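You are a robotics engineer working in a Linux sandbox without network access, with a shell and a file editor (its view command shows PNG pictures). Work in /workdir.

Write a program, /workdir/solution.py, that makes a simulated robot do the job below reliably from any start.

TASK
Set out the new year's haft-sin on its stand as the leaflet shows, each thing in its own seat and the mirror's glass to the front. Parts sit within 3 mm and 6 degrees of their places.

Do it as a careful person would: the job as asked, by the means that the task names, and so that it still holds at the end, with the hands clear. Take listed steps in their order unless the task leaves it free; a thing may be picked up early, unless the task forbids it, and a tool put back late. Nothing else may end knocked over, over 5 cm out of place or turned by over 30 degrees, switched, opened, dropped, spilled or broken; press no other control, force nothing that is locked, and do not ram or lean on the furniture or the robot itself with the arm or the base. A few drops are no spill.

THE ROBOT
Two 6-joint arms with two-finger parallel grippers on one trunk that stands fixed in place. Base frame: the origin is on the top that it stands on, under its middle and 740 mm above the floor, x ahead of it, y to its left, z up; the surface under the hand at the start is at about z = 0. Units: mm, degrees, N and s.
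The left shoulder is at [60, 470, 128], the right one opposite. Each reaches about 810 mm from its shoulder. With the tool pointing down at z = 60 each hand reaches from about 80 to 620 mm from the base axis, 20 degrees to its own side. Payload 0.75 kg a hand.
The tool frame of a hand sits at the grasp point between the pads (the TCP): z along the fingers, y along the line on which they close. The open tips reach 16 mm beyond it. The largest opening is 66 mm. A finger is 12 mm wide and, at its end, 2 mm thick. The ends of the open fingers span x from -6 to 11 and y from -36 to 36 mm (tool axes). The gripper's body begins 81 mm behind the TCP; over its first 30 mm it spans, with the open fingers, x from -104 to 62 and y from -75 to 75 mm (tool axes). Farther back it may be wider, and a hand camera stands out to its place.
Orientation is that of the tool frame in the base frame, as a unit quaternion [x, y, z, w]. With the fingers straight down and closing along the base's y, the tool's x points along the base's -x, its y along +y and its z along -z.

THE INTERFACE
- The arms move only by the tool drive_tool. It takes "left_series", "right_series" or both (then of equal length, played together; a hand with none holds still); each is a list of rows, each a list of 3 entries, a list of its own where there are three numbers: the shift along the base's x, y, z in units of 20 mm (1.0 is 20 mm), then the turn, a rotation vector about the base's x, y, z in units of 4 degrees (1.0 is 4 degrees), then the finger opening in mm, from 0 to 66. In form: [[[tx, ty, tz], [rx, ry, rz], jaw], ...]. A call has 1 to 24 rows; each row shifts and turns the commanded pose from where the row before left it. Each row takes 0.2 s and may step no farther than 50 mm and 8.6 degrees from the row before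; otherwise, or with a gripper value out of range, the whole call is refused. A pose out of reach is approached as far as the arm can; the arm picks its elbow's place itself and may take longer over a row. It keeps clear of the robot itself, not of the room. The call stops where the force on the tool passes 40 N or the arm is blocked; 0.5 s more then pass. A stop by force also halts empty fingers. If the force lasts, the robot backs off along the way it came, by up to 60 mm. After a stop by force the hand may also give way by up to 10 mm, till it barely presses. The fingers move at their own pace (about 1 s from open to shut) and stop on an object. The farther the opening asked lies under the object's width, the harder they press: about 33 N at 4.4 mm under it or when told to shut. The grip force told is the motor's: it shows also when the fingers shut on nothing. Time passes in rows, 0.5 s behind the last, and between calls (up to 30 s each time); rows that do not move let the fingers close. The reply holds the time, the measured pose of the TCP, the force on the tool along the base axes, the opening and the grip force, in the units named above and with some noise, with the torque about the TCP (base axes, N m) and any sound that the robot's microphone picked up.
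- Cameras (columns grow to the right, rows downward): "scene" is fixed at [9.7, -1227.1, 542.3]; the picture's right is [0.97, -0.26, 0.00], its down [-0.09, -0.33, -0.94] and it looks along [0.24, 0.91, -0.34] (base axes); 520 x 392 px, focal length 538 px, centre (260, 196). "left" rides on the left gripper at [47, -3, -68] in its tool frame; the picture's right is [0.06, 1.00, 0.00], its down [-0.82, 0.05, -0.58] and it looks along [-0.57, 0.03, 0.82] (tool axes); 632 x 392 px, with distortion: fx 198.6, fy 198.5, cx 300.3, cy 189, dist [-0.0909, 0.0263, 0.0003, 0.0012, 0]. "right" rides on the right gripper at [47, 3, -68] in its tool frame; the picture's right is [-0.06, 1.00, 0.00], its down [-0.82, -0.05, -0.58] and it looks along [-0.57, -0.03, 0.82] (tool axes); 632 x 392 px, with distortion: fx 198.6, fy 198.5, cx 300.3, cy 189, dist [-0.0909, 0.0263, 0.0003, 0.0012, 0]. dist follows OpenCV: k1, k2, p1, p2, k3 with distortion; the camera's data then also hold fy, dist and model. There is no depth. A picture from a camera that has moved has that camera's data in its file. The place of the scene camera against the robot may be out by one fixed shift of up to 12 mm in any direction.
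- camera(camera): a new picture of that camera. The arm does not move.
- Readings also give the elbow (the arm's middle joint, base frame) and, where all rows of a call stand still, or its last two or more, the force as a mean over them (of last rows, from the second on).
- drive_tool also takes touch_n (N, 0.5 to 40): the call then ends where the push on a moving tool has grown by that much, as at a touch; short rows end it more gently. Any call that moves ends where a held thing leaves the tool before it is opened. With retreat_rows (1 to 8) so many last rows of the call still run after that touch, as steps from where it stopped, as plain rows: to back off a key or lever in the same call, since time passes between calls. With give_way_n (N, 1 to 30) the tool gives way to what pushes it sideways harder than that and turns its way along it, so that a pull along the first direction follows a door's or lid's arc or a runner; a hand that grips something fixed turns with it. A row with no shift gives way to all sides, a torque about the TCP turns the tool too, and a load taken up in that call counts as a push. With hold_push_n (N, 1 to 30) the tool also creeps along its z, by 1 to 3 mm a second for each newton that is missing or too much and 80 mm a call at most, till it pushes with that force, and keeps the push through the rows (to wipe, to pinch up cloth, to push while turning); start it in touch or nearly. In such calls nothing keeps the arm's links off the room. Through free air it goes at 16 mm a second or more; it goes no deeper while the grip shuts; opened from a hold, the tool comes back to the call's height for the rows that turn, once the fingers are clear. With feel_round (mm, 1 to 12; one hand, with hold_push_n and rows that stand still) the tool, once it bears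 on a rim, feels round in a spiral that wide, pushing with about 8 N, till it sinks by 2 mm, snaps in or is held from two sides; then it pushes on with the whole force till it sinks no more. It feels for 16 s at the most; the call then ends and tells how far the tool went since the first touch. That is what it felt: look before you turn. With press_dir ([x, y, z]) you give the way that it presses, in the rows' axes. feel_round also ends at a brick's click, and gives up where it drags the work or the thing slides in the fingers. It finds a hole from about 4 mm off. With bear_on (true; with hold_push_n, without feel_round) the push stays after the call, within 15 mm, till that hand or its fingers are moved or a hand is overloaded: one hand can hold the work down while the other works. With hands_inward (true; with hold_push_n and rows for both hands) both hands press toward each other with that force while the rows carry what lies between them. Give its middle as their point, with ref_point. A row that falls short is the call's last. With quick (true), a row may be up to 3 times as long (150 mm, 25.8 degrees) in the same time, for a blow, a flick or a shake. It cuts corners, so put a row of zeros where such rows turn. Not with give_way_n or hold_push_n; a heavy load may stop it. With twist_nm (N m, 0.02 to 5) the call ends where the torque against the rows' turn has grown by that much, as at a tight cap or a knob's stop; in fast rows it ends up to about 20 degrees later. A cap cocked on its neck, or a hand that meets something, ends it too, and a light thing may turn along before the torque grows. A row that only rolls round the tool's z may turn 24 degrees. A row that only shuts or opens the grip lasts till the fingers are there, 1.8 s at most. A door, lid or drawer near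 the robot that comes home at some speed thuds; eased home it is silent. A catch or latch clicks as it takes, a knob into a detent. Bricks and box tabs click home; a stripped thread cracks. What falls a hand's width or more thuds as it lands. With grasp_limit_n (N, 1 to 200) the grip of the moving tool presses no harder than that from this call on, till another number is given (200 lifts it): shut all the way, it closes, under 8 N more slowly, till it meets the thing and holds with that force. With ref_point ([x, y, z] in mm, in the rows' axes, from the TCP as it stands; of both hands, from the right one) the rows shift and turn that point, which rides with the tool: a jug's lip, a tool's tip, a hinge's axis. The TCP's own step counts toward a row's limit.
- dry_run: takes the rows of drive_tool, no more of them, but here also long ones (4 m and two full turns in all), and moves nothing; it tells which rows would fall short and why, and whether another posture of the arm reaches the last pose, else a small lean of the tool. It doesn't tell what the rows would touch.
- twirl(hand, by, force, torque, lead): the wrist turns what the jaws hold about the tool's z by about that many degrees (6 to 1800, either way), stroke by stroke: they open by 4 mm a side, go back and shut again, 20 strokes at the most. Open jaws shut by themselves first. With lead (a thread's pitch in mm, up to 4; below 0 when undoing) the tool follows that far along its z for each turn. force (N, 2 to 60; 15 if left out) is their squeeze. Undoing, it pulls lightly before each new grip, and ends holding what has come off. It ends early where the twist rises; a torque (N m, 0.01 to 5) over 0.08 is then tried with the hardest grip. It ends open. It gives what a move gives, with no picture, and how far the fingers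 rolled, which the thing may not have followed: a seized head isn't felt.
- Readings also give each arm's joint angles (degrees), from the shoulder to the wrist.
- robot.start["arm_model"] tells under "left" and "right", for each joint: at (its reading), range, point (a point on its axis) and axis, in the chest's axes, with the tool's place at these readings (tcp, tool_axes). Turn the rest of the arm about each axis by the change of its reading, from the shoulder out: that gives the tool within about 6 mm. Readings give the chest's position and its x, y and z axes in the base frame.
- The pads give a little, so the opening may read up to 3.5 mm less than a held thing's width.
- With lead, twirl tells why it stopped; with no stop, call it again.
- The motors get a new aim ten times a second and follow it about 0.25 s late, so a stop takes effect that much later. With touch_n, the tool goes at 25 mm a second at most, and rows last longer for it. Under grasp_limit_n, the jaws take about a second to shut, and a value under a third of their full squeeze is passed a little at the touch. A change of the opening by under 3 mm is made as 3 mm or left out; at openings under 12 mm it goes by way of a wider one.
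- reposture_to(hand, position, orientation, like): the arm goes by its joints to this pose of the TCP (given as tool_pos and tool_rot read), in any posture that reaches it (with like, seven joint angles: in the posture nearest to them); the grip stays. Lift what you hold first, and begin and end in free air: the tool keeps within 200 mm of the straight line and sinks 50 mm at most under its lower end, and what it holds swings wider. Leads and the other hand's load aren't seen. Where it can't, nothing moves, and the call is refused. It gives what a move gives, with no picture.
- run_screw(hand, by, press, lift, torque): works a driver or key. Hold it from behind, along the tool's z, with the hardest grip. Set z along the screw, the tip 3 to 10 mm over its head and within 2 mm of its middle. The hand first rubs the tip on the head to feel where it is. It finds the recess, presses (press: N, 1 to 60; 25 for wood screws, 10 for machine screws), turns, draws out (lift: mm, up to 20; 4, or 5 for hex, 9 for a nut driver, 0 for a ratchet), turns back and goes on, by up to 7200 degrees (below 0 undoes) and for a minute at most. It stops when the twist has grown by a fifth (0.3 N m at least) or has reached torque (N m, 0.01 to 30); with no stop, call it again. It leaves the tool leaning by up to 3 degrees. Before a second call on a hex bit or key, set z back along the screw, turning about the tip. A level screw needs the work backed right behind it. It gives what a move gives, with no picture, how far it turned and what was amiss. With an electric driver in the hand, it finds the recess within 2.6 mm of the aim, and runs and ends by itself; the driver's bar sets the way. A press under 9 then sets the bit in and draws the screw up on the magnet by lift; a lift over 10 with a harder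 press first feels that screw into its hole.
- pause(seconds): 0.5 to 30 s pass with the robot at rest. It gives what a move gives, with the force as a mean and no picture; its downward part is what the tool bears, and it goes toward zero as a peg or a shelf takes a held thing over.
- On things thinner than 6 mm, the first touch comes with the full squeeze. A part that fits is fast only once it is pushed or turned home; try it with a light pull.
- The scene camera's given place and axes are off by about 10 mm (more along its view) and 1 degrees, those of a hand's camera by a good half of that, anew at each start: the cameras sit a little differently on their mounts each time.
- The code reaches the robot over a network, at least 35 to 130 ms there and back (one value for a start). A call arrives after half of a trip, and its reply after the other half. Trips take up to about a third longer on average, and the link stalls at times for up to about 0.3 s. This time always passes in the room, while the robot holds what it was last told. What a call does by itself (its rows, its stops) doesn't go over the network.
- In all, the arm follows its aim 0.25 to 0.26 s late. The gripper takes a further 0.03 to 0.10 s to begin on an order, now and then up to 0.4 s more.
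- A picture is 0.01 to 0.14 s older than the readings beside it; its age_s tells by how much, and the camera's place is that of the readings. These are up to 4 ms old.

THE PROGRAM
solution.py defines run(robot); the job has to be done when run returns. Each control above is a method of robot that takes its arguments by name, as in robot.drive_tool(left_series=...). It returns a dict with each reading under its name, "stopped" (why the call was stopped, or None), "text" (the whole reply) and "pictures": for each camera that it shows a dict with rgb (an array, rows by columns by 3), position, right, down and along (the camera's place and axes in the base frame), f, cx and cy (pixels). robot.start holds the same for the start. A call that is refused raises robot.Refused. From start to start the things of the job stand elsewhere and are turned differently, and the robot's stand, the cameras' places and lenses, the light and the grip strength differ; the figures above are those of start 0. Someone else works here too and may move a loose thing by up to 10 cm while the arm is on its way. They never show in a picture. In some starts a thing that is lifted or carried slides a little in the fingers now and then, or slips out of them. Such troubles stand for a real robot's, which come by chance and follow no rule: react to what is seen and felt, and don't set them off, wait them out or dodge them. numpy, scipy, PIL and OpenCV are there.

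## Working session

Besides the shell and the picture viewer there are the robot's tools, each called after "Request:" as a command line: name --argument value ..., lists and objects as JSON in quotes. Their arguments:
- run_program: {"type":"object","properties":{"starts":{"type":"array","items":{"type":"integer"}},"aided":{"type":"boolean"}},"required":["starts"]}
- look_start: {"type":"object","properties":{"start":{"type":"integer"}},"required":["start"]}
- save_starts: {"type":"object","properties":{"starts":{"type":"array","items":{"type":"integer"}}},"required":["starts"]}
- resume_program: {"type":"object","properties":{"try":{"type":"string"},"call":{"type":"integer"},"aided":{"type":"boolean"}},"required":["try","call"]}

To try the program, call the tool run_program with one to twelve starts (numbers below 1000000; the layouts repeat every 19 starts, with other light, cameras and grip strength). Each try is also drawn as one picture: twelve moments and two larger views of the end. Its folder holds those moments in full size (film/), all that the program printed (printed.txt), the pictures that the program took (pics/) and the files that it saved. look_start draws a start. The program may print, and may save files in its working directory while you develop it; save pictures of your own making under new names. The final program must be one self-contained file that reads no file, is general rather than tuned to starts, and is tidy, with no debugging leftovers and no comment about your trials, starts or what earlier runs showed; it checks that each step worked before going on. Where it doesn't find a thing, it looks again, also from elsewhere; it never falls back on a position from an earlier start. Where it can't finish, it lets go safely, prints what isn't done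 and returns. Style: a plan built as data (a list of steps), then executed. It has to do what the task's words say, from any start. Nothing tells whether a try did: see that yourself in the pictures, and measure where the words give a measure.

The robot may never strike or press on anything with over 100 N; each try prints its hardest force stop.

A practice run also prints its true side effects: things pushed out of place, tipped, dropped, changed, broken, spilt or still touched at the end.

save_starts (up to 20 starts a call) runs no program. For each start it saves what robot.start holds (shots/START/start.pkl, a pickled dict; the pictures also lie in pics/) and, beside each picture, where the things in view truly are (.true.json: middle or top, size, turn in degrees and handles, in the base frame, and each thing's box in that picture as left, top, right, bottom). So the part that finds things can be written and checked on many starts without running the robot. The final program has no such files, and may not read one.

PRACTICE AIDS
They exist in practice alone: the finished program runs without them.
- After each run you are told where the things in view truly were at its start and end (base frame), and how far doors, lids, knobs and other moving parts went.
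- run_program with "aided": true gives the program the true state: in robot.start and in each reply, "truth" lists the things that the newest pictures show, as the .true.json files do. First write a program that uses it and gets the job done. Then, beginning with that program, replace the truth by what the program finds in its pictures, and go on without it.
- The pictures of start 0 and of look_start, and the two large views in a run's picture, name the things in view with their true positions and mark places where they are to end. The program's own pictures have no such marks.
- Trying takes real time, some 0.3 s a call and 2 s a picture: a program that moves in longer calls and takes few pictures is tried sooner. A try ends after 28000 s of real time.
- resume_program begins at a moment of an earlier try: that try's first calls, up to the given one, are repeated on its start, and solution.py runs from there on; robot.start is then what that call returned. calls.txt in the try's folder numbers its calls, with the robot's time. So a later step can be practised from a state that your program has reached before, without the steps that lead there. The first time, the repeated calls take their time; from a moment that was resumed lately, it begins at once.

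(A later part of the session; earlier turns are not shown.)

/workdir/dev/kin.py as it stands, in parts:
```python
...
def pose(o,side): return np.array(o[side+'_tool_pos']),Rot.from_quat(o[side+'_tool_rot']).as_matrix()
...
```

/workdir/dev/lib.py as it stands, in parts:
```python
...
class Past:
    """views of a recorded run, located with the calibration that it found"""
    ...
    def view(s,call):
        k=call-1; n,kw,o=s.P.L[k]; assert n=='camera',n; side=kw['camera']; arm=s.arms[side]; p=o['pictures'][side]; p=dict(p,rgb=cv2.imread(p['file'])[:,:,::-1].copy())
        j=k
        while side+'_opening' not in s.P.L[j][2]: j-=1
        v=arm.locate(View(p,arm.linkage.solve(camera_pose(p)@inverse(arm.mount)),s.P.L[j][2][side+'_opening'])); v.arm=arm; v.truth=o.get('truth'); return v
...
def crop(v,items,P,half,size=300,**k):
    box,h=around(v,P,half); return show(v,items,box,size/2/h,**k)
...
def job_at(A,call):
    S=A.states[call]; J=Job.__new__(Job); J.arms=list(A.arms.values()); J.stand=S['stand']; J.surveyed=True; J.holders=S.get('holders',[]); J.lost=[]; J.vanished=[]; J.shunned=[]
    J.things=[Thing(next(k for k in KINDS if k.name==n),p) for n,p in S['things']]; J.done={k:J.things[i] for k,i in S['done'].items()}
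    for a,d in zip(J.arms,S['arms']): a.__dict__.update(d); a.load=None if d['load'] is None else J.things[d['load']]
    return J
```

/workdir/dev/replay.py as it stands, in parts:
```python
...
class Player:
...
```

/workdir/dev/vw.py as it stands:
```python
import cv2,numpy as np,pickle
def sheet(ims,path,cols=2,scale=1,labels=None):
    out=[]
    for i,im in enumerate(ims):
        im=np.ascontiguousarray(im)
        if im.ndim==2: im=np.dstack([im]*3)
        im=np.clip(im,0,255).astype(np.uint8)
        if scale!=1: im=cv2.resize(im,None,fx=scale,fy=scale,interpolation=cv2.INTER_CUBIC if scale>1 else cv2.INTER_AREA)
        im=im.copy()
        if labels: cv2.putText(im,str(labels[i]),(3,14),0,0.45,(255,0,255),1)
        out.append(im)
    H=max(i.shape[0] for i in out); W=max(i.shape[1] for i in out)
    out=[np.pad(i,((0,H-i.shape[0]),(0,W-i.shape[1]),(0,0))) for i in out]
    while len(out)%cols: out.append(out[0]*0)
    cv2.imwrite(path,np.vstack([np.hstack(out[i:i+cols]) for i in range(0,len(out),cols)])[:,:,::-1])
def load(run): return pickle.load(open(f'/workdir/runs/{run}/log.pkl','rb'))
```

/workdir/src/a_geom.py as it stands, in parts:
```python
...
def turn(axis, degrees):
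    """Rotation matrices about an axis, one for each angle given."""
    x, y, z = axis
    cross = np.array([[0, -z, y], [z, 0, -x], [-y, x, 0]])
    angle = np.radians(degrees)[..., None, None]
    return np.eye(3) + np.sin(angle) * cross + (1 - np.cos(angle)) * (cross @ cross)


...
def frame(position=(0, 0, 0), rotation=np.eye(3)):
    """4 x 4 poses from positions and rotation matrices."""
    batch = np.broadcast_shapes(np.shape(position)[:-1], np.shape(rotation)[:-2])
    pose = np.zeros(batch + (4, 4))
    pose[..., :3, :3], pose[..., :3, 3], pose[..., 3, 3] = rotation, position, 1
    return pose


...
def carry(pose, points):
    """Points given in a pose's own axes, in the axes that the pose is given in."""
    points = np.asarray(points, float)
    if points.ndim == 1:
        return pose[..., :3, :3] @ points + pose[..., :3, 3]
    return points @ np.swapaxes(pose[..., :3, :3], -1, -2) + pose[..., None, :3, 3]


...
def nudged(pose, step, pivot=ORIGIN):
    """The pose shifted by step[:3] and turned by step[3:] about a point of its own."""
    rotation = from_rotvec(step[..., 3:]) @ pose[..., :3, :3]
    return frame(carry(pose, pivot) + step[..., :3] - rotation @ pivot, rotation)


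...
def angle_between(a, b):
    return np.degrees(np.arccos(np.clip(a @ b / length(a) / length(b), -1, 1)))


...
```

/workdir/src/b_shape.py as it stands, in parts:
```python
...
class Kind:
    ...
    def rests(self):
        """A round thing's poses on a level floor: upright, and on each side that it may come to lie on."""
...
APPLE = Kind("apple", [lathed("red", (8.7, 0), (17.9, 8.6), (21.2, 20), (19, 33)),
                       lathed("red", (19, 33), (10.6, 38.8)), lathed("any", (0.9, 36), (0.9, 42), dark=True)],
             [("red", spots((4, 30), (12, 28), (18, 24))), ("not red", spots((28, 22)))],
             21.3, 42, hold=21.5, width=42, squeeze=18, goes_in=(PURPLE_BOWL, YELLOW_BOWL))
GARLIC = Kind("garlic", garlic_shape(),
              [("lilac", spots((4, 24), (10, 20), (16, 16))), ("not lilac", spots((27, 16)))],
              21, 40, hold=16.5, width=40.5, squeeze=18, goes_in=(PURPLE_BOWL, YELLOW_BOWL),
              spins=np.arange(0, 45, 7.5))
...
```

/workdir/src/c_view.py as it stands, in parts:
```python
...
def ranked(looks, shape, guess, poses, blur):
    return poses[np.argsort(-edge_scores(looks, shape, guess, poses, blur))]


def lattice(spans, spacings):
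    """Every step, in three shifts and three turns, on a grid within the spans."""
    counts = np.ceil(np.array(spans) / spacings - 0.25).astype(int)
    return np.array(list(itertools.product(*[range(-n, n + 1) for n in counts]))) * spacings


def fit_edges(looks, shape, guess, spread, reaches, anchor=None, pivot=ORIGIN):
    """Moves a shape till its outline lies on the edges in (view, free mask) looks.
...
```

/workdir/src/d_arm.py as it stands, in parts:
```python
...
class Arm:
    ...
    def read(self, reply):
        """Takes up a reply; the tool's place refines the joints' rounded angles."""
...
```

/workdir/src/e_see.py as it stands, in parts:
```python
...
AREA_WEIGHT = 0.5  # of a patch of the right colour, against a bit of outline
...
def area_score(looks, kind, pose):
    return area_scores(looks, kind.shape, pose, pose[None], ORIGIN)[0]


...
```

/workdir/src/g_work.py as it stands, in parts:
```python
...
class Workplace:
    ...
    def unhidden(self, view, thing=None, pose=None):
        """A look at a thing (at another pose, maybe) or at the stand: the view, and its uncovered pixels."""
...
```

```bash
cd /workdir; cat src/d_arm.py src/f_plan.py; cat dev/lib.py dev/t1.py dev/build.py dev/rec.py
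```

```text
# ---------------------------------------------------------------------- arms

class Trouble(Exception):
    """A move or a step didn't go as it should."""


class NoWay(Trouble):
    """A move wasn't begun, for want of room."""


# How far an arm may be out: joint zeros, place of its base, shift and turn of its camera.
FLAW_SPREAD = np.array([2, 1, 1, 4, 4, 5, 10, 10, 4, 6, 6, 6, 0.6, 0.6, 0.6])
LEARNING = np.array([0.25, 0.4, 0.45, 0.25, 0.3, 0.25])  # how much of a joint's miss is put down to sag
OPEN = 66.0


def trailing(joints):
    """By how many degrees gravity pulls each joint off its aim, and friction holds it back."""
    _, lift, elbow, roll, pitch, _ = np.radians(joints).T
    hand = np.sin(lift + elbow) * np.cos(pitch) + np.cos(lift + elbow) * np.sin(pitch) * np.cos(roll)
    weight = 0.2 * np.cos(lift) + np.sin(lift) + 0.75 * np.sin(lift + elbow) + 0.13 * hand
    gravity = np.outer(weight, [0, 0.9, 0, 0, 0, 0]) + np.outer(hand, [0, 0, 0.1, 0, 0.58, 0]) + [0, 0, 0.5, 0, 0, 0]
    return gravity, np.outer(abs(weight), [0, 0.48, 0, 0, 0, 0]) + [0.28, 0.08, 0.42, 0.1, 0.08, 0.25]


def camera_pose(picture):
    axes = np.array([picture[axis] for axis in ("right", "down", "along")]).T
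    return frame(picture["position"], Rotation.from_matrix(axes).as_matrix())


class Arm:
    """An arm and its camera; it drives to true poses despite friction and false readings."""

    def __init__(self, robot, side):
        self.robot, self.side = robot, side
        model = robot.start["arm_model"][side]
        self.linkage = Linkage(np.add(robot.start["chest position"], model["point"][1]),
                               np.sign(model["axis"][0][2]))
        self.flaws, self.sag = np.zeros(len(FLAW_SPREAD)), np.zeros(6)
        self.correction = np.eye(4)              # of the tool's pose, by the latest sight of the stand
        self.jaw = self.clamped = OPEN           # the opening asked for, and that at which the load was gripped
        self.load = None
        self.grip = self.first_grip = np.eye(4)  # the load's pose in the tool, now and as it was taken
        self.read(robot.pause(seconds=1))
        self.command, self.adrift = self.linkage.forward(self.joints), True  # adrift: it is only a guess
        self.mount = inverse(self.command) @ camera_pose(self.picture())

    def read(self, reply):
        """Takes up a reply; the tool's place refines the joints' rounded angles."""
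        joints = np.delete(reply[self.side + "_joint angles"], 2)
        tips = self.linkage.forward(joints + np.eye(7, 6) * 0.01)[:, :3, 3]
        slope = (tips[:6] - tips[6]).T / 0.01
        miss = reply[self.side + "_tool_pos"] - tips[6]
        self.joints = joints + slope.T @ np.linalg.solve(slope @ slope.T + np.eye(3), miss)
        self.opening = reply[self.side + "_opening"]
        if self.load:
            self.load.pose = self.tool @ self.grip

    def tool_at(self, joints, flaws=None):
        flaws = self.flaws if flaws is None else flaws
        return self.correction @ shifted(self.linkage.forward(joints + flaws[:6]), flaws[6:9])

    def eye(self, flaws=None):
        """The camera's true pose in the tool's axes."""
        return nudged(self.mount, (self.flaws if flaws is None else flaws)[9:])

    def joints_for(self, poses):
        return self.linkage.solve(shifted(inverse(self.correction) @ poses, -self.flaws[6:9])) - self.flaws[:6]

    @property
    def tool(self):
        return self.tool_at(self.joints)

    @property
    def slipped(self):
        return self.load and self.opening < max(self.clamped - 6, 2)

    def picture(self):
        return self.robot.camera(camera=self.side)["pictures"][self.side]

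    def look(self):
        view = View(self.picture(), self.joints, self.opening)
        dump(self) #D
        return self.locate(view)

    def locate(self, view):
        view.tool = self.tool_at(view.joints)
        view.pose = view.tool @ self.eye()
        return view

    def call(self, control, **arguments):
        """Calls a control that moves this arm; it is a Trouble if that stops or falls short."""
        reply = control(**arguments)
        self.read(reply)
        complaint = (self.slipped and f"the {self.load.kind.name} has slipped out" or reply["stopped"]
                     or "out of reach" in reply["text"] and "a pose is out of reach")
        if complaint:
            self.command = self.linkage.forward(self.joints) if reply["stopped"] else self.holding()
            self.adrift = True
            raise Trouble(f"{self.side} arm: {complaint}")

    def reposture(self, pose):
        """Goes to a pose by the joints if it can, after which the commanded pose is known exactly."""
        with suppress(self.robot.Refused):
            self.call(self.robot.reposture_to, hand=self.side, position=list(pose[:3, 3]),
                      orientation=list(Rotation.from_matrix(pose[:3, :3]).as_quat()),
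                      like=list(np.insert(self.linkage.solve(pose), 2, 0)))
            self.command, self.adrift = pose, False
        if self.adrift: note('  reposture refused',self.joints) #D

    def holding(self):
        """The commanded pose that keeps the arm where it is."""
        return self.linkage.forward(self.joints + self.sag - trailing(self.joints[None])[0][0])

    def anchor(self):
        """In free air, makes sure of the commanded pose if it is only a guess."""
        if self.adrift:
            self.reposture(self.holding())

    def send(self, commands, jaw=None, still=2, **options):
        """Plays commanded poses, one to a row, and then rests for some rows."""
        self.jaw = self.jaw if jaw is None else float(np.clip(jaw, 0, OPEN))
        rows = []
        for pose in commands:
            step, self.command = offset(pose, self.command), pose
            count = int(max(length(step[:3]) / 45, length(step[3:]) / 8)) + 1
            rows += [[list(step[:3] / 20 / count), list(step[3:] / 4 / count), self.jaw]] * count
        rows += [[[0, 0, 0], [0, 0, 0], self.jaw]] * still
        for first in range(0, len(rows), 24):
            self.call(self.robot.drive_tool, **{self.side + "_series": rows[first:first + 24]}, **options)

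    def steer(self, path, still=2, free=True):
        """Drives through joint angles, leading each joint by its sag and friction.

        After a move through free air, what is left of the miss corrects the sag.
        """
        path = np.atleast_2d(path)
        steps = np.diff(np.vstack([self.joints, path]), axis=0)
        way = np.sign(steps) * (abs(steps) > 0.01)
        gravity, friction = trailing(path)
        self.send(self.linkage.forward(path + self.sag - gravity + friction * way), still=still)
        if free and not self.adrift:
            self.sag += LEARNING * (path[-1] - self.joints).clip(-1, 1) * abs(way[-1])

    def glide(self, goal, pace=9, free=True):
        """Drives straight to a pose, by about `pace` mm to a row."""
        step = offset(goal, self.tool)
        rows = int(length(step * np.repeat([1, 4], 3)) / pace) + 2
        self.steer(self.joints_for(nudged(self.tool, np.outer(np.arange(1, rows + 1) / rows, step))), free=free)

    def set_jaw(self, jaw, **options):
        self.send([], jaw, still=3, **options)

    def feel_round(self):
        """Feels in a spiral for the seat on whose rim the load bears, and presses it in."""
        with suppress(Trouble):  # to find the seat counts as a stop
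            self.send([], still=3, hold_push_n=4, feel_round=4.5, press_dir=[0, 0, -1])
            self.command, self.adrift = self.holding(), True
        note('  felt',Rec.last['stopped'],[l for l in Rec.last['text'].split('\n') if 'went' in l]) #D

    def at_height(self, joints, point, height):
        """These joint angles with the shoulder turned to bring a point of the tool to a height."""
        joints = np.array(joints)
        for _ in range(3):
            here = carry(self.tool_at(joints), point)
            lever = length(here[:2] - self.linkage.shoulder[:2])
            joints[1] += np.degrees((here[2] - height) / lever)
        return joints

    def landing(self, joints, point, height):
        return carry(self.tool_at(self.at_height(joints, point, height)), point)[:2]

    def line_up(self, pose, point, rise, tolerance):
        """Hovers so that the shoulder alone can then lower a point of the tool to its place.

        Friction makes the big joints coarse, so the last trimming is left to the wrist.
        """
        goal = carry(pose, point)
        hover = self.at_height(self.joints_for(pose), point, goal[2] + rise)
        for attempt in range(7):
            landing = self.landing(self.joints, point, goal[2])
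            miss, wanted = goal[:2] - landing, self.joints.copy()
            astray = abs(hover - self.joints) > [0.3, np.inf, 0.6, 1.5, 1.5, 0.7]
            too_high = carry(self.tool, point)[2] - goal[2] - rise
            note('  line',miss,'dz',too_high,'dq',hover-self.joints) #D
            if astray.any():
                wanted = np.where(astray | (abs(hover - self.joints) > 0.15), hover, wanted)
            elif length(miss) > tolerance + 0.05 * attempt:
                slope = np.array([self.landing(self.joints + step, point, goal[2]) - landing
                                  for step in np.eye(6)[3:5]]).T
                wanted[3:5] += slope.T @ np.linalg.solve(slope @ slope.T + 0.1 * np.eye(2), miss)
            elif abs(too_high) < 0.4 * rise:
                return
            level = self.at_height(wanted, point, goal[2] + rise)
            wanted[1] = level[1] if abs(level[1] - self.joints[1]) > 0.03 * rise else self.joints[1]
            self.steer(np.linspace(self.joints, wanted, int(abs(wanted - self.joints).max() / 1.2) + 2)[1:])

    def lower(self, point, height):
        """Lowers a point of the tool by the shoulder alone; returns the height that it gets to."""
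        rows = int(abs(carry(self.tool, point)[2] - height) / 3) + 2
        self.steer(np.linspace(self.joints, self.at_height(self.joints, point, height), rows + 1)[1:], free=False)
        return carry(self.tool, point)[2]


# ------------------------------------------------------------- keeping clear

PINCH = np.array([3.9, 0, 12])  # the point of the tool between the fingertips
REACH = 585                     # how far from its shoulder a wrist is taken
CRUISE = 105                    # an empty hand stays this high, over whatever may have been moved
KNUCKLES = [(0, 33, -36), (0, -33, -36)]
KNUCKLE_ROOM = 172              # the robot keeps these points of a hand nearly so far from its arm's foot
HAND_BALLS = np.array([(x, y, -82, 16) for x in (-11, 11) for y in range(-60, 61, 20)]
                      + [(52, 0, -76, 13), (35, 0, -92, 17), (-80, 0, -116, 29), (-45, 0, -108, 24)]
                      + [(-100, y, z - 116, 9) for y, z, _ in ring(25, 0, count=8)]
                      + [(0, 0, z, 34) for z in (-115, -145, -175, -200)], float)


def slab(pose, half_x, half_y, top, radius=0.0, bottom=-1000.0, at=(0, 0)):
    """An obstacle: an upright block with rounded corners; with no sides left, a post."""
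    return (*carry(pose, (*at, 0))[:2], np.radians(yaw_of(pose)), half_x, half_y, radius, bottom, top)


def post(place, radius, top, bottom=-1000.0):
    return slab(frame(place), 0, 0, top, radius, bottom)


def slabs_of(thing):
    kind, pose = thing.kind, thing.pose
    if not kind.round:
        return [slab(pose, 7, half, pose[2, 3] + top) for half, top in ((50, 122), (38, 140), (18, 151))]
    if not thing.toppled:
        return [post(thing.middle, kind.radius, pose[2, 3] + kind.height)]
    middles = carry(pose, np.outer(np.linspace(0.15, 0.85, 5) * kind.height, Z))
    return [post(middle, kind.radius, thing.heights.max()) for middle in middles]


def load_balls(kind):
    if not kind.round:
        return np.array([(0, y, z, 6) for z, half in zip(range(6, 150, 12), [20, 20] + [44] * 7 + [38, 30, 15])
                         for y in np.linspace(-half, half, 9)])
    return np.array([(*point, 0) for z in np.linspace(0, kind.height, 5) for point in ring(kind.radius, z, count=12)])


def body_balls(arm, joints, jaw, loaded=True):
    """Middles and radii of balls that fill an arm, its hand and its load."""
    cuts = np.array([FINGERTIP[0], FINGERTIP[1], (-45, -24, 26, 5, 30), (-68, -26, 26, 6, 38)])
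    along = [np.interp(np.arange(-66, 16, 9), cuts[::-1, 0], column[::-1]) for column in cuts.T]
    fingers = [(x, side * (jaw / 2 + y), z, 0) for z, x0, x1, y0, y1 in zip(*along) for side in (1, -1)
               for x, y in ((x0, y0), (x1, y0), (x0, y1), (x1, y1), ((x0 + x1) / 2, y1))]
    balls = np.vstack([fingers, HAND_BALLS])
    if arm.load and loaded:
        load = load_balls(arm.load.kind)
        balls = np.vstack([balls, np.c_[carry(arm.grip, load[:, :3]), load[:, 3]]])
    tools = arm.tool_at(joints)
    wrist, elbow = carry(tools, -HAND * Z), arm.linkage.elbow(joints)
    forearm = np.stack([wrist + part * (elbow - wrist) for part in np.linspace(0.12, 1, 8)], -2)
    return (np.concatenate([carry(tools, balls[:, :3]), forearm], -2), np.r_[balls[:, 3], [38] * 8])


def gaps(middles, radii, obstacles):
    """For each obstacle, how near each set of balls comes to it."""
    found = []
    for x, y, yaw, half_x, half_y, radius, bottom, top in obstacles:
        dx, dy, z = middles[..., 0] - x, middles[..., 1] - y, middles[..., 2]
        beside = np.hypot((abs(dx * np.cos(yaw) + dy * np.sin(yaw)) - half_x).clip(0),
                          (abs(dy * np.cos(yaw) - dx * np.sin(yaw)) - half_y).clip(0)) - radius
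        above = np.maximum(z - top, bottom - z)
        gap = np.hypot(beside.clip(0), above.clip(0)) + np.maximum(beside, above).clip(None, 0)
        found.append((gap - radii).min(1))
    return np.array(found)


def clearance(middles, radii, obstacles):
    return gaps(middles, radii, obstacles).min(0)


def allowed(joints):
    return ((joints > JOINT_LOW) & (joints < JOINT_HIGH)).all(-1)


def strain(arm, poses):
    """How awkward tool poses are for an arm; infinite where it can't take them."""
    joints = arm.joints_for(poses)
    stretch = length(carry(poses, -HAND * Z) - arm.linkage.shoulder, axis=-1)
    knuckles = carry(arm.linkage.forward(joints), KNUCKLES) - arm.linkage.shoulder * (1, 1, 0.12)
    cramp = KNUCKLE_ROOM - length(knuckles, axis=-1).min(-1)
    excesses = [(stretch - 510) / 35, cramp / 5, abs(joints[..., 3]) / 45, abs(joints[..., 5]) / 110,
                (45 - joints[..., 4]) / 15, (joints[..., 2] - 150) / 15]
    return np.where(allowed(joints), (np.clip(excesses, 0, None) ** 2).sum(0), np.inf)


def swing(arm, start, end, parts):
    """Poses between two, with the wrist going round the shoulder and the hand's slope kept."""
    def split(pose):
        wrist = carry(pose, -HAND * Z) - arm.linkage.shoulder
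        bearing = np.degrees(np.arctan2(wrist[1], wrist[0]))
        heading = np.degrees(np.arctan2(-pose[0, 1], pose[1, 1]))
        values = [bearing, length(wrist[:2]), wrist[2], (heading - bearing + 180) % 360 - 180]
        return np.array(values), turn(Z, -heading) @ pose[:3, :3]

    (a, slope_a), (b, slope_b) = split(start), split(end)
    bearing, out, up, heading = (a + np.outer(parts, b - a)).T
    rotation = turn(Z, bearing + heading) @ from_rotvec(np.outer(parts, to_rotvec(slope_b @ slope_a.T))) @ slope_a
    wrist = arm.linkage.shoulder + turn(Z, bearing)[..., 0] * out[:, None] + np.outer(up, Z)
    return frame(wrist + HAND * rotation[..., 2], rotation)


def extent(arm, start, end):
    """The length of a swing, with a degree counted as 4 mm."""
    poses = swing(arm, start, end, np.linspace(0, 1, 5))
    return length(offset(poses[1:], poses[:-1]) * np.repeat([1, 4], 3), axis=1).sum()


def raised(arm, pose, level):
    """The pose lifted to a level, as far as the arm's reach and joints let it."""
    pose = shifted(pose, Z * max(level - pose[2, 3], 0))
    wrist = carry(pose, -HAND * Z) - arm.linkage.shoulder
    out = length(wrist[:2])
    excess = max(out - np.sqrt(max(REACH ** 2 - wrist[2] ** 2, 0)), 0)
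    joints = arm.joints_for(shifted(pose, -excess * wrist * [1, 1, 0] / out))
    return arm.tool_at(joints.clip(JOINT_LOW + 1, JOINT_HIGH - 1))


def routes(arm, start, goal):
    """Ways from start to goal as lists of poses: up and over first, then round about."""
    levels = np.arange(max(min(start[2, 3], goal[2, 3]), 0 if arm.load else CRUISE), 340, 22)
    ends = [(raised(arm, start, level), raised(arm, goal, level)) for level in levels]
    for out, back in ends:
        yield [start, out, back, goal]
    for detour in (50, 100, 160):
        for (out, back), part in itertools.product(ends[::2], (0.5, 0.8, 0.2)):
            for aside in ring(detour, 0, count=8):
                yield [start, out, shifted(swing(arm, out, back, [part])[0], aside), back, goal]


def plan_route(arm, goal, obstacles, jaw, room=16):
    """The first route that leaves room all the way (less only near its ends), else the roomiest."""
    ends = np.array([arm.tool, goal])
    at_ends = clearance(*body_balls(arm, arm.joints_for(ends), jaw), obstacles)
    best, best_spare = None, -np.inf
    for route in routes(arm, *ends):
        poses = np.vstack([swing(arm, a, b, np.linspace(0, 1, int(extent(arm, a, b) / 10) + 2)[1:])
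                           for a, b in zip(route, route[1:])])
        away = length(poses[:, None, :2, 3] - ends[:, :2, 3], axis=2)
        joints = arm.joints_for(poses)
        if not allowed(joints[length(poses[:, :3, 3] - ends[0, :3, 3], axis=1) > 30]).all():
            continue
        wanted = np.minimum((at_ends - 1 + 0.2 * away).min(1), room)
        spare = (clearance(*body_balls(arm, joints, jaw), obstacles) - wanted).min()
        if spare > best_spare:
            best, best_spare = route, spare
        if spare >= 0:
            break
    note('  route',arm.side,best_spare,at_ends,*[p[:3,3].round() for p in best or []]) #D
    if best_spare < -0.6 * room:
        raise NoWay(f"the {arm.side} arm has no clear way")
    return best


def follow(arm, route, pace):
    """Drives a route at about `pace` mm to a row, easing in and out of each leg."""
    path = []
    for a, b in zip(route, route[1:]):
        size = extent(arm, a, b)
        if size > 1:
            rows = int(size / pace + np.sqrt(size) / 4) + 2
            parts = np.r_[np.linspace(0, 1, rows + 1)[1:], 1]
            path.extend(arm.joints_for(swing(arm, a, b, (parts + (1 - np.cos(np.pi * parts)) / 2) / 2)))
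    if path:
        arm.steer(path[:-1])


def viewpoints(arm, target, distances, obstacles, ahead=9, room=22):
    """Clear tool poses whose camera has a point `ahead` degrees off the fingers' way, with their strain."""
    toward = target - arm.linkage.shoulder
    bearing = np.degrees(np.arctan2(toward[1], toward[0]))
    heading, lean, distance = np.array(list(itertools.product(range(-75, 76, 15), range(-10, 41, 10), distances))).T
    rotation = pointing(bearing + heading, lean)
    camera = target - pointing(bearing + heading, lean + ahead)[..., 2] * distance[:, None]
    poses = frame(camera - rotation @ arm.mount[:3, 3], rotation)
    cost = strain(arm, poses)
    good = (cost < 6) & (clearance(*body_balls(arm, arm.joints_for(poses), OPEN), obstacles) > room)
    return poses[good], cost[good]


def varied(arm, poses, cost, count):
    """Some of the poses: the easiest, and then those that differ most from the ones chosen."""
    chosen, joints = list(np.argsort(cost)[:1]), arm.joints_for(poses) * [3, 2, 1, 1.5, 1.5, 0.5]
    while 0 < len(chosen) < min(count, len(poses)):
        unlike = length(joints[:, None] - joints[chosen], axis=2).min(1)
        chosen.append(np.argmax(unlike / (1 + 0.1 * cost)))
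    return poses[chosen]
import glob,pickle,warnings,numpy as np
for f in sorted(glob.glob('/workdir/src/[a-z]_*.py')): exec(compile(open(f).read(),f,'exec'),globals())
from vw import sheet,load
from replay import Player,End
def note(*a):
    if LOUD[0]: print(*[("%.2f"%x if isinstance(x,(float,np.floating)) else x) for x in a])
LOUD=[True]
np.set_printoptions(precision=2,suppress=True,linewidth=200)
def mkview(l):
    v=View(l['pic'],None,l['o'][l['side']+'_opening']); p,R,tp,tR=l['cam']; v.pose=frame(p,R); v.tool=frame(tp,tR); return v
def show(view,items=(),box=None,sc=2,gam=1,free=None):
    im=(255*np.clip(view.tones@inverse(TONES)*.8,0,1)**gam).astype(np.uint8)
    x0,y0,x1,y1=(0,0,*view.size) if box is None else [int(a) for a in box]
    im=cv2.warpAffine(im,np.array([[sc,0,-x0*sc],[0,sc,-y0*sc]],float),(int((x1-x0)*sc),int((y1-y0)*sc)),flags=cv2.INTER_CUBIC)
    for k,(shape,pose) in enumerate(items):
        P,n,pc=view.outline(shape,pose,view.inside if free is None else free)
        for u in view.project(carry(pose,P)) if len(P) else []:
            a=np.rint((u-[x0,y0])*sc).astype(int)
            if 0<=a[0]<im.shape[1] and 0<=a[1]<im.shape[0]: im[a[1]:a[1]+(2 if sc>1.5 else 1),a[0]:a[0]+(2 if sc>1.5 else 1)]=(0,255,0) if pc[0].colour not in('green','teal') else (255,0,255)
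    return im
def around(view,P,half_mm):
    c=view.project(np.array(P,float)); h=half_mm*198/max(20,carry(inverse(view.pose),np.array(P,float))[2]); return [c[0]-h,c[1]-h,c[0]+h,c[1]+h],h
def shapefit(make,par,obs,spread,iters=(4,3,3,2,2,2),fixed=(),psig=3.):
    """obs: dicts with looks, pose; make(par,ob)->shape.  Refines par and the poses together."""
    par=dict(par); keys=[k for k in par if k not in fixed]; p0=dict(par)
    for ob in obs: ob.setdefault('anchor',ob['pose'].copy())
    def dist(view,shape,pose,idx,pts):
        flat=[p for s in shape for p in [s]+s.decals]; H={id(p):px for p,px,_ in view.hulls(shape,pose)}; out=np.zeros(len(pts))
        for i in np.unique(idx):
            px=H.get(id(flat[i]))
            if px is None: continue
            s=np.roll(px,-1,0)-px; L=length(s,axis=1); g=L>1e-6; n=s[g,::-1]*[1,-1]/L[g,None]
            out[idx==i]=(pts[idx==i]@n.T-(px[g]*n).sum(1)).max(1)
        return out
    for reach in iters:
        Hs=np.eye(len(keys))/psig**2; bs=np.array([(p0[k]-par[k]) for k in keys])/psig**2; errs=[]
        for ob in obs:
            sh=make(par,ob); flat=[p for s in sh for p in [s]+s.decals]; M=[]
            for view,free in ob['looks']:
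                P,n,pc=view.outline(sh,ob['pose'],free)
                if not len(P): continue
                px=view.project(carry(ob['pose'],P)); d,st=view.edges(px,n,np.array([p.dark for p in pc]),reach)
                M.append((view,np.array([flat.index(p) for p in pc]),px+n*d[:,None],np.minimum(st/.12,1)))
            ob['sol']=None
            if not M: continue
            f=lambda s,T:np.concatenate([dist(v,s,T,i,p) for v,i,p,w in M])
            e=f(sh,ob['pose']); W=np.concatenate([m[3] for m in M])/(1+(e/(.3*reach))**2)**2; errs.append(e); ob['share']=(abs(e)<.9).mean()
            J=np.stack([(f(sh,nudged(ob['pose'],d*.05))-e)/.05 for d in np.eye(6)],1)
            Jg=np.stack([(f(make({**par,k:par[k]+.05},ob),ob['pose'])-e)/.05 for k in keys],1)
            Pr=np.diag(1/np.square(ob.get('spread',spread))); Ai=inverse(J.T@(J*W[:,None])+Pr); B=J.T@(Jg*W[:,None]); b=-J.T@(W*e)+Pr@offset(ob['anchor'],ob['pose'])
            Hs+=Jg.T@(Jg*W[:,None])-B.T@Ai@B; bs+=-Jg.T@(W*e)-B.T@Ai@b; ob['sol']=(Ai,B,b)
        dg=np.linalg.solve(Hs,bs)
        for k,x in zip(keys,dg): par[k]+=x
        for ob in obs:
            if ob['sol']: Ai,B,b=ob['sol']; ob['pose']=nudged(ob['pose'],Ai@(b-B@dg))
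    e=np.concatenate(errs); sd=np.sqrt(np.diag(inverse(Hs)))
    print('share %.2f med %.2f'%((abs(e)<.9).mean(),np.median(abs(e))),' '.join('%s=%.2f(%.1f)'%(k,par[k],s) for k,s in zip(keys,sd)))
    return par
def readlog(run):
    f=open(f'/workdir/runs/{run}/log.pkl','rb'); start=pickle.load(f); L=[]
    while True:
        try: L.append(pickle.load(f))
        except (EOFError,pickle.UnpicklingError): return start,L
def q6(o,side): return np.array(o[side+'_joint angles'])[[0,1,3,4,5,6]]
def tool_read(o,side): return frame(o[side+'_tool_pos'],Rotation.from_quat(o[side+'_tool_rot']).as_matrix())
import re,copy
class Past:
    """views of a recorded run, located with the calibration that it found"""
    def __init__(s,run):
        s.P=P=Player(run); s.arms={k:Arm(P,k) for k in ('left','right')}; s.txt=t=open(P.dir+'/dbg.txt').read()
        m=list(re.finditer(r'calibrated \[([^\]]*)\][^\n]*\n *\[\[([^\]]*)\]\s*\[([^\]]*)\]',t))[-1]; n=lambda x:np.array(x.split(),float)
        s.stand=level_pose(*n(m[1])); s.arms['left'].flaws=n(m[2]); s.arms['right'].flaws=n(m[3]); s.states={}
        try:
            f=open(P.dir+'/state.pkl','rb')
            while True: k,v=pickle.load(f); s.states[k]=v
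        except (EOFError,FileNotFoundError,pickle.UnpicklingError): pass
    def calls(s,pat): return [int(l.split('/')[0]) for l in s.txt.splitlines() if re.search(pat,l)]
    def view(s,call):
        k=call-1; n,kw,o=s.P.L[k]; assert n=='camera',n; side=kw['camera']; arm=s.arms[side]; p=o['pictures'][side]; p=dict(p,rgb=cv2.imread(p['file'])[:,:,::-1].copy())
        j=k
        while side+'_opening' not in s.P.L[j][2]: j-=1
        v=arm.locate(View(p,arm.linkage.solve(camera_pose(p)@inverse(arm.mount)),s.P.L[j][2][side+'_opening'])); v.arm=arm; v.truth=o.get('truth'); return v
    def close(s,call):
        v=s.view(call); v.pose,v.tool=v.arm.eye(),np.eye(4); return v
def nums(l,k): return np.array(re.findall(r'\[([^\]]*)\]',l)[k].split(),float)
def crop(v,items,P,half,size=300,**k):
    box,h=around(v,P,half); return show(v,items,box,size/2/h,**k)
def dump(a): pass
def truth(*a): return ''
class Rec: last={'left_finger_force':0,'right_finger_force':0}
def job_at(A,call):
    S=A.states[call]; J=Job.__new__(Job); J.arms=list(A.arms.values()); J.stand=S['stand']; J.surveyed=True; J.holders=S.get('holders',[]); J.lost=[]; J.vanished=[]; J.shunned=[]
    J.things=[Thing(next(k for k in KINDS if k.name==n),p) for n,p in S['things']]; J.done={k:J.things[i] for k,i in S['done'].items()}
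    for a,d in zip(J.arms,S['arms']): a.__dict__.update(d); a.load=None if d['load'] is None else J.things[d['load']]
    return J
from lib import *
P=Past('044_start115'); A=Past.__new__(Past); A.P=Player('051_start115'); A.arms=P.arms; A.stand=P.stand
ims=[]
for c in (341,343,346,348,350,352,354,356):
    try:
        v=A.view(c); ims.append(crop(v,[],(266.3,149,48),38,size=300))
    except AssertionError as e: print(c,e)
sheet(ims,'../v/a.png',4)
import glob,sys,re
src=''.join(open(f).read() for f in sorted(glob.glob('/workdir/src/[a-z]_*.py')))
if sys.argv[1]=='final':
    src=''.join(l for l in src.splitlines(True) if not l.rstrip().endswith('#D'))
else:
    src+='\n\n'+open('/workdir/dev/rec.py').read()+open('/workdir/dev/resume.py').read()
    if sys.argv[1]!='dev': src+='\n\n'+open(sys.argv[1]).read()
    src+='\n\nrun=recorded(run)\n'
open('/workdir/solution.py','w').write(src); compile(src,'solution.py','exec'); print(len(src.splitlines()),'lines')
import pickle,traceback,time
np.set_printoptions(precision=2,suppress=True,linewidth=200)
class Rec:
    now=0; calls=0; truth=None
    def __init__(s,r):
        s._r=r; s.start=r.start; s.Refused=r.Refused; s.f=open('log.pkl','wb'); pickle.dump(r.start,s.f); Rec.truth=r.start.get('truth')
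    def __getattr__(s,name):
        def call(**kw):
            o=getattr(s._r,name)(**kw); Rec.now=o.get('t',Rec.now); Rec.calls+=1; Rec.last=o
            if 'truth' in o: Rec.truth=o['truth']
            e=dict(o); e['pictures']={k:{a:b for a,b in p.items() if a!='rgb'} for k,p in o.get('pictures',{}).items()}
            pickle.dump((name,kw,e),s.f); s.f.flush(); return o
        return call
def note(*a):
    with open('dbg.txt','a') as f: print('%d/%.0f'%(Rec.calls,Rec.now),*[('%.2f'%x if isinstance(x,(float,np.floating)) else x) for x in a],file=f)
def recorded(run):
    def wrapped(robot):
        try: run(Rec(robot))
        except Exception: note(traceback.format_exc()); raise
        note('end cpu',time.process_time())
    return wrapped
def truth(kind,pose):
    T=Rec.truth
    if isinstance(T,dict): T=T.get('things')
    if not T: return ''
    key={'red egg':'red wooden','blue egg':'blue wooden','candle':'red candle'}.get(kind.name,kind.name)
    c=[t for t in T if key in t['name'] and 'holder' not in t['name']]
    if not c: return 'T-'
    t=min(c,key=lambda t:length(np.array(t['centre'][:2])-pose[:2,3]))
    return 'T %g,%g,%g t%g'%(*t['centre'][:2],t['foot_top_z'][0],t['tilt'])
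def dump(arm):
    J=Rec.job
    with open('state.pkl','ab') as f: pickle.dump((Rec.calls,dict(stand=J.stand,holders=J.holders,homes=[t.home for t in J.things],things=[(t.kind.name,t.pose) for t in J.things],done={k:J.things.index(t) for k,t in getattr(J,'done',{}).items() if t in J.things},arms=[dict(joints=a.joints,opening=a.opening,flaws=a.flaws,correction=a.correction,adrift=a.adrift,sag=a.sag,grip=a.grip,first_grip=a.first_grip,load=J.things.index(a.load) if a.load else None) for a in J.arms])),f)
```

```bash
cd /workdir; cat dev/replay.py; cat dev/resume.py; awk -F/ '$1>=338 && $1<=420' runs/051_start115/dbg.txt | grep -E "hunt|watch|TROUBLE|choose|check|DROP" | cut -c1-220 | head -50
```

```text
"""replay.py RUN [script]: runs the current sources on a recorded try's replies"""
import sys,os,glob,pickle,cv2,numpy as np
class End(BaseException): pass
class Player:
    Refused=type('Refused',(Exception,),{})
    def __init__(s,run,limit=None):
        s.dir=glob.glob(f'/workdir/runs/{run}*')[0]; f=open(s.dir+'/log.pkl','rb'); s.start=pickle.load(f); s.L=[]; s.i=0; s.limit=limit
        while True:
            try: s.L.append(pickle.load(f))
            except (EOFError,pickle.UnpicklingError): break
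        s.pics=sorted(glob.glob(s.dir+'/pics/*.png'),key=lambda p:int(os.path.basename(p).split('_')[0])); s.pics=[p for p in s.pics if int(os.path.basename(p).split('_')[0])>0]; k=0
        for n,kw,o in s.L:
            for p in o.get('pictures',{}).values(): p['file']=s.pics[k] if k<len(s.pics) else None; k+=1
    def __getattr__(s,name):
        def call(**kw):
            if s.i>=len(s.L) or (s.limit and s.i>=s.limit): raise End('log ends')
            if name=='camera':
                while s.i<len(s.L)-1 and s.L[s.i][0]!='camera': s.i+=1
            n,k,o=s.L[s.i]
            if name=='drive_tool' and (n!=name or {a for a in k if 'series' in a}!={a for a in kw if 'series' in a}): return s.last
            s.i+=1
            while name=='drive_tool' and len(next(v for a,v in k.items() if 'series' in a))==24 and s.L[s.i][0]==name and len(next(v for a,v in kw.items() if 'series' in a))<24 and len(next(v for a,v in s.L[s.i][1].items() if 'series' in a))<3: n,k,o=s.L[s.i]; s.i+=1
            if n!=name or k.get('camera')!=kw.get('camera'): raise End(f'diverged at {s.i}: {n} vs {name}')
            if name!='camera': s.last=o
            o=dict(o); o['pictures']={a:dict(p,rgb=cv2.imread(p['file'])[:,:,::-1].copy()) for a,p in o['pictures'].items()}
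            return o
        return call
def resumed(robot,run,call):
    """the job as it stood at a picture of an earlier try"""
    f=open(f'/workdir/runs/{run}/state.pkl','rb')
    while True:
        k,S=pickle.load(f)
        if k==call: break
    f=open(f'/workdir/runs/{run}/log.pkl','rb'); start=pickle.load(f); L=[pickle.load(f) for _ in range(call)]
    J=Job.__new__(Job); J.arms=[]; Rec.job=J
    J.stand=S['stand']; J.surveyed=True; J.holders=S['holders']; J.lost=[]; J.vanished=[]; J.shunned=[]
    J.things=[Thing(next(k for k in KINDS if k.name==n),p) for n,p in S['things']]; J.done={k:J.things[i] for k,i in S['done'].items()}
    for t,h in zip(J.things,S['homes']): t.home=h
    for side,d in zip(('left','right'),S['arms']):
        a=Arm.__new__(Arm); a.robot,a.side=robot,side; m=start['arm_model'][side]
        a.linkage=Linkage(np.add(start['chest position'],m['point'][1]),np.sign(m['axis'][0][2])); a.sag=np.zeros(6); a.jaw=OPEN; a.clamped=0; a.load=None; first=True
        for n,kw,o in L:
            if n=='pause' and first: a.read(o); q0=a.joints
            if n=='camera' and kw['camera']==side and first: a.mount=inverse(a.linkage.forward(q0))@camera_pose(o['pictures'][side]); first=False
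            if n=='reposture_to' and kw['hand']==side: a.command=frame(kw['position'],Rotation.from_quat(kw['orientation']).as_matrix())
            if n=='drive_tool' and side+'_series' in kw:
                for t,r,a.jaw in kw[side+'_series']: a.command=nudged(a.command,np.r_[np.array(t)*20,np.array(r)*4])
                if o['stopped']: a.read(o); a.command=a.linkage.forward(a.joints)
        a.__dict__.update(d); a.load=None if d['load'] is None else J.things[d['load']]; J.arms.append(a)
    return J
343/1649   hunt apple 120 0.63 84 134.74 [266.13 149.31  48.73] [-0.8  -0.52  0.3 ] T 262,151,17 t59
343/1649   hunt apple -3 0.53 9 -13.20 [194.21 272.37  23.83] [-0.59 -0.01 -0.81] T 262,151,17 t59
343/1649   hunt apple 1 0.71 32 -15.95 [338.73 249.79  42.49] [-0. -0.  1.] T 262,151,17 t59
343/1649 choose apple left 22.58 direct False lean 50.00 [92. 90.  0.] [0. 0. 1.]
346/1680   hunt apple 104 0.67 56 129.52 [266.21 147.96  44.42] [-0.21  0.61  0.77] T 262,151,17 t59
346/1680   watch apple 0.66 56 129.82 [ 0.06  0.03  0.29 -0.23  0.34  0.44] [270.7  135.23  28.63] T 262,151,17 t59
346/1680   hunt apple 104 0.67 56 130.28 [265.98 147.89  43.64] [-0.22  0.61  0.76] T 262,151,17 t59
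346/1680 TROUBLE the left hand has no room for the apple
346/1680 choose apple left 25.06 direct False lean 40.00 [136.  90.   0.] [0. 0. 1.]
348/1703   hunt apple 104 0.53 48 149.56 [266.33 148.19  44.22] [-0. -0.  1.] T 262,151,17 t59
348/1703   watch apple 0.52 48 0.94 [-0.08 -0.01  0.16 -0.03  0.1  -0.21] [266.25 148.18  23.39] T 262,151,17 t59
348/1703   hunt apple 104 0.54 49 151.09 [266.36 148.29  44.4 ] [-0. -0.  1.] T 262,151,17 t59
348/1703 TROUBLE the apple lies otherwise than it seemed
348/1703 choose apple left 6.65 direct True lean 0.00 [265.69 147.12  26.79] [0. 0. 1.]
350/1711   watch apple 0.42 40 0.94 [-0.86  0.24 -0.09  0.    0.01  0.34] [265.39 148.42  23.29] T 262,151,17 t59
350/1711   hunt apple 121 0.62 59 162.70 [266.51 147.61  44.9 ] [-0.    0.65  0.76] T 262,151,17 t59
350/1711   hunt apple 103 0.38 36 156.93 [265.59 148.28  43.39] [-0. -0.  1.] T 262,151,17 t59
350/1711 TROUBLE the apple isn't where it was
350/1711 choose apple left 25.36 direct False lean 30.00 [136.  90.   0.] [0. 0. 1.]
352/1733   hunt apple 112 0.57 55 161.97 [265.87 147.88  43.42] [-0.  0.  1.] T 262,151,17 t59
352/1733   watch apple 0.51 50 0.90 [0.02 0.04 0.27 0.04 0.08 0.  ] [265.89 147.92  22.69] T 262,151,17 t59
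352/1733   hunt apple 112 0.53 51 162.62 [265.78 147.53  42.84] [-0.  0.  1.] T 262,151,17 t59
352/1733   hunt apple 112 0.53 51 162.62 [265.78 147.53  42.84] [-0.  0.  1.] T 262,151,17 t59
352/1733 TROUBLE the apple lies otherwise than it seemed
352/1733 choose apple left 7.35 direct True lean 0.00 [265.69 147.12  26.79] [0. 0. 1.]
354/1746   watch apple 0.40 38 0.94 [0.14 0.88 1.88 1.8  0.11 0.34] [265.99 149.47  24.58] T 262,151,17 t59
354/1746   hunt apple 124 0.62 60 160.20 [266.84 149.74  46.77] [-0.52 -0.34  0.78] T 262,151,17 t59
354/1746   hunt apple 1 0.64 7 -0.40 [268.19 213.11  42.35] [0.11 0.63 0.77] T 262,151,17 t59
354/1746 TROUBLE the apple isn't where it was
354/1746 choose apple left 24.91 direct False lean 30.00 [136.  90.   0.] [0. 0. 1.]
356/1766   hunt apple 115 0.65 61 151.30 [267.88 149.94  43.98] [-0.41  0.4   0.82] T 262,151,17 t59
356/1766   watch apple 0.59 55 152.50 [ 0.12  0.09  0.07  0.16  0.78 -0.43] [276.4  141.62  26.73] T 262,151,17 t59
356/1766   hunt apple 108 0.47 43 156.94 [267.72 151.5   41.35] [-0.  0.  1.] T 262,151,17 t59
356/1766 TROUBLE the left hand has no room for the apple
356/1766 choose apple left 34.44 direct False lean 30.00 [136.  90.   0.] [0. 0. 1.]
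358/1788   hunt apple 120 0.58 55 160.72 [268.03 148.23  44.72] [-0.6  -0.21  0.77] T 262,151,17 t59
358/1788   watch apple 0.61 59 160.76 [-0.18  0.39  0.98  0.67  0.09 -0.09] [280.45 153.13  29.51] T 262,151,17 t59
358/1788   hunt apple 120 0.63 61 157.16 [267.78 149.31  46.7 ] [-0.57 -0.15  0.81] T 262,151,17 t59
358/1788   hunt apple 120 0.63 61 157.16 [267.78 149.31  46.7 ] [-0.57 -0.15  0.81] T 262,151,17 t59
358/1788 TROUBLE the apple lies otherwise than it seemed
358/1788 choose apple left 26.82 direct False lean 30.00 [136.  68.   0.] [0. 0. 1.]
360/1815   hunt apple 101 0.54 49 134.83 [268.05 149.69  51.05] [ 0. -0.  1.] T 262,151,17 t59
360/1815   watch apple 0.64 59 0.84 [ 1.87 -0.76  2.   -0.04 -0.05  0.03] [269.92 148.92  32.04] T 262,151,17 t59
360/1815   hunt apple 102 0.54 47 139.68 [266.25 148.05  44.91] [ 0. -0.  1.] T 262,151,17 t59
360/1815   hunt apple 0 0.60 9 -4.40 [255.81 148.4   50.95] [ 0. -0.  1.] T 262,151,17 t59
360/1815 TROUBLE the apple lies otherwise than it seemed
360/1815 choose apple left 0.00 direct True lean 0.00 [265.69 147.12  26.79] [0. 0. 1.]
362/1827   watch apple 0.44 43 0.84 [-6.42  5.82  1.22 -0.02 -0.02  0.16] [263.51 154.74  33.27] T 262,151,17 t59
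362/1827   hunt apple 106 0.62 56 139.31 [267.48 149.17  44.64] [-0.6  -0.2   0.78] T 262,151,17 t59
362/1827 TROUBLE the apple isn't where it was
```

```bash
cd /workdir/dev; cat > t_ap.py <<'EOF'
from lib import *
def past(run,base):
    P=Past(base); A=Past.__new__(Past); A.P=Player(run); A.arms=P.arms; A.stand=P.stand; A.txt=open(A.P.dir+'/dbg.txt').read(); A.states={}
    pics=A.P.pics; n=sum(len(o.get('pictures',{})) for _,_,o in A.P.L); pics=pics[len(pics)-n:]; k=0
    for _,kw,o in A.P.L:
        for p in o.get('pictures',{}).values(): p['file']=pics[k]; k+=1
    f=open(A.P.dir+'/state.pkl','rb')
    try:
        while True: k,v=pickle.load(f); A.states[k]=v
    except EOFError: pass
    return A
if __name__=='__main__':
    A=past('051_start115','044_start115'); ims=[]
    for c in (341,343,346,348,350,352,354,356,358,360,362,364):
        try:
            v=A.view(c); ims.append(crop(v,[],(266.3,149,46),36,size=300)); print(c,v.pose[:3,3])
        except AssertionError as e: print(c,e)
    sheet(ims,'../v/a.png',4)
EOF
python t_ap.py
```

```text
341 [256.65 155.57 234.39]
343 [110.14 288.6  190.36]
346 [276.04 155.38 206.65]
348 [250.85 198.57 190.96]
350 [227.56 182.92 186.45]
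352 [265.61 216.96 179.94]
354 [218.89 165.53 187.5 ]
356 [211.28 117.44 183.9 ]
358 [226.29 193.61 182.92]
360 [300.33 157.4  198.21]
362 [239.79 191.74 198.16]
364 [299.99 162.29 197.53]
```

View /workdir/v/a.png

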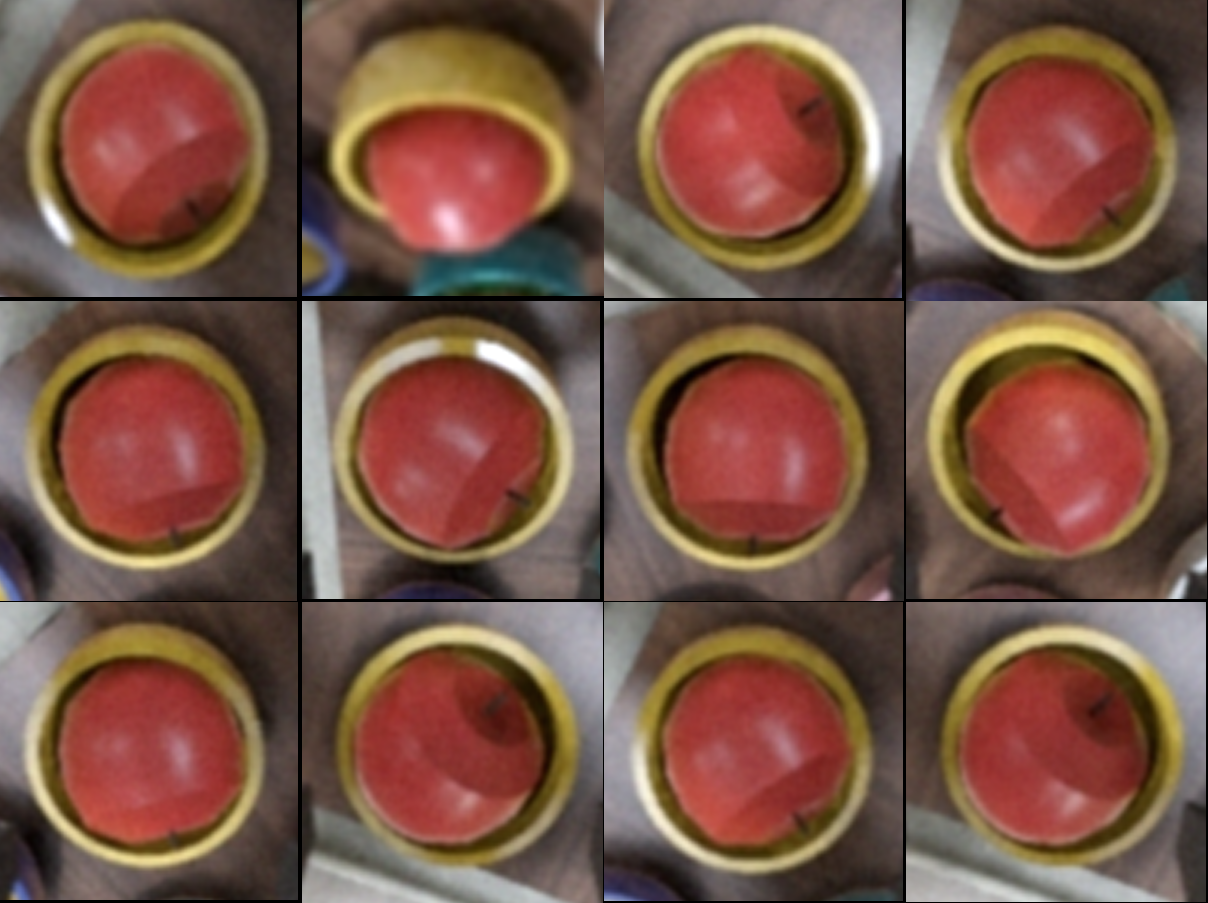

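```bash
cd /workdir/dev; cat > t_ap2.py <<'EOF'
from t_ap import *
import time
A=past('051_start115','044_start115'); ims=[]
print(sorted({round(angle_between(p[:3,2],Z)) for p in APPLE.rests()}),sorted({round(angle_between(p[:3,2],Z)) for p in GARLIC.rests()}))
for c in (341,346,348,350,352,354,356,358,360,362,364,343):
    v=A.view(c); J=job_at(A,c); th=next(t for t in J.things if t.kind is APPLE)
    looks=[J.unhidden(v,th,frame((266,149,24)))]; kind=APPLE; pivot=Z*21; res=[]
    t0=time.time()
    for tilt in range(0,181,15):
        for h in (range(0,360,15) if 0<tilt<180 else [0]):
            R=turn(Z,h)@turn(Y,tilt); g=frame(np.array([266.3,148.5,45])-R@pivot,R)
            near=nudged(g,lattice([3,3,0,0,0,0],1.5)); g=ranked(looks,kind.shape,g,near,1.4)[0]
            f=fit_edges(looks,kind.shape,g,[6,6,3,4,4,6],(3,2,2),pivot=pivot)
            res.append((f.merit+AREA_WEIGHT*area_score(looks,kind,f.pose),f))
    res.sort(key=lambda r:-r[0]); print(c,'%.1fs'%(time.time()-t0))
    for m,f in res[:4]: print('   %.0f %.0f %.2f'%(m,f.merit,f.share),f.hits,carry(f.pose,pivot),f.pose[:3,2])
    ims.append(crop(v,[(kind.shape,res[0][1].pose)],(266.3,149,46),36,size=300))
sheet(ims,'../v/a.png',4)
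EOF
python t_ap2.py
```

```text
[0, 40, 72, 96, 144, 160] [0, 32, 72, 104, 136, 176]Traceback (most recent call last):
  File "/workdir/dev/t_ap2.py", line 6, in <module>
    v=A.view(c); J=job_at(A,c); th=next(t for t in J.things if t.kind is APPLE)
                                   ~~~~^^^^^^^^^^^^^^^^^^^^^^^^^^^^^^^^^^^^^^^^
StopIteration
```

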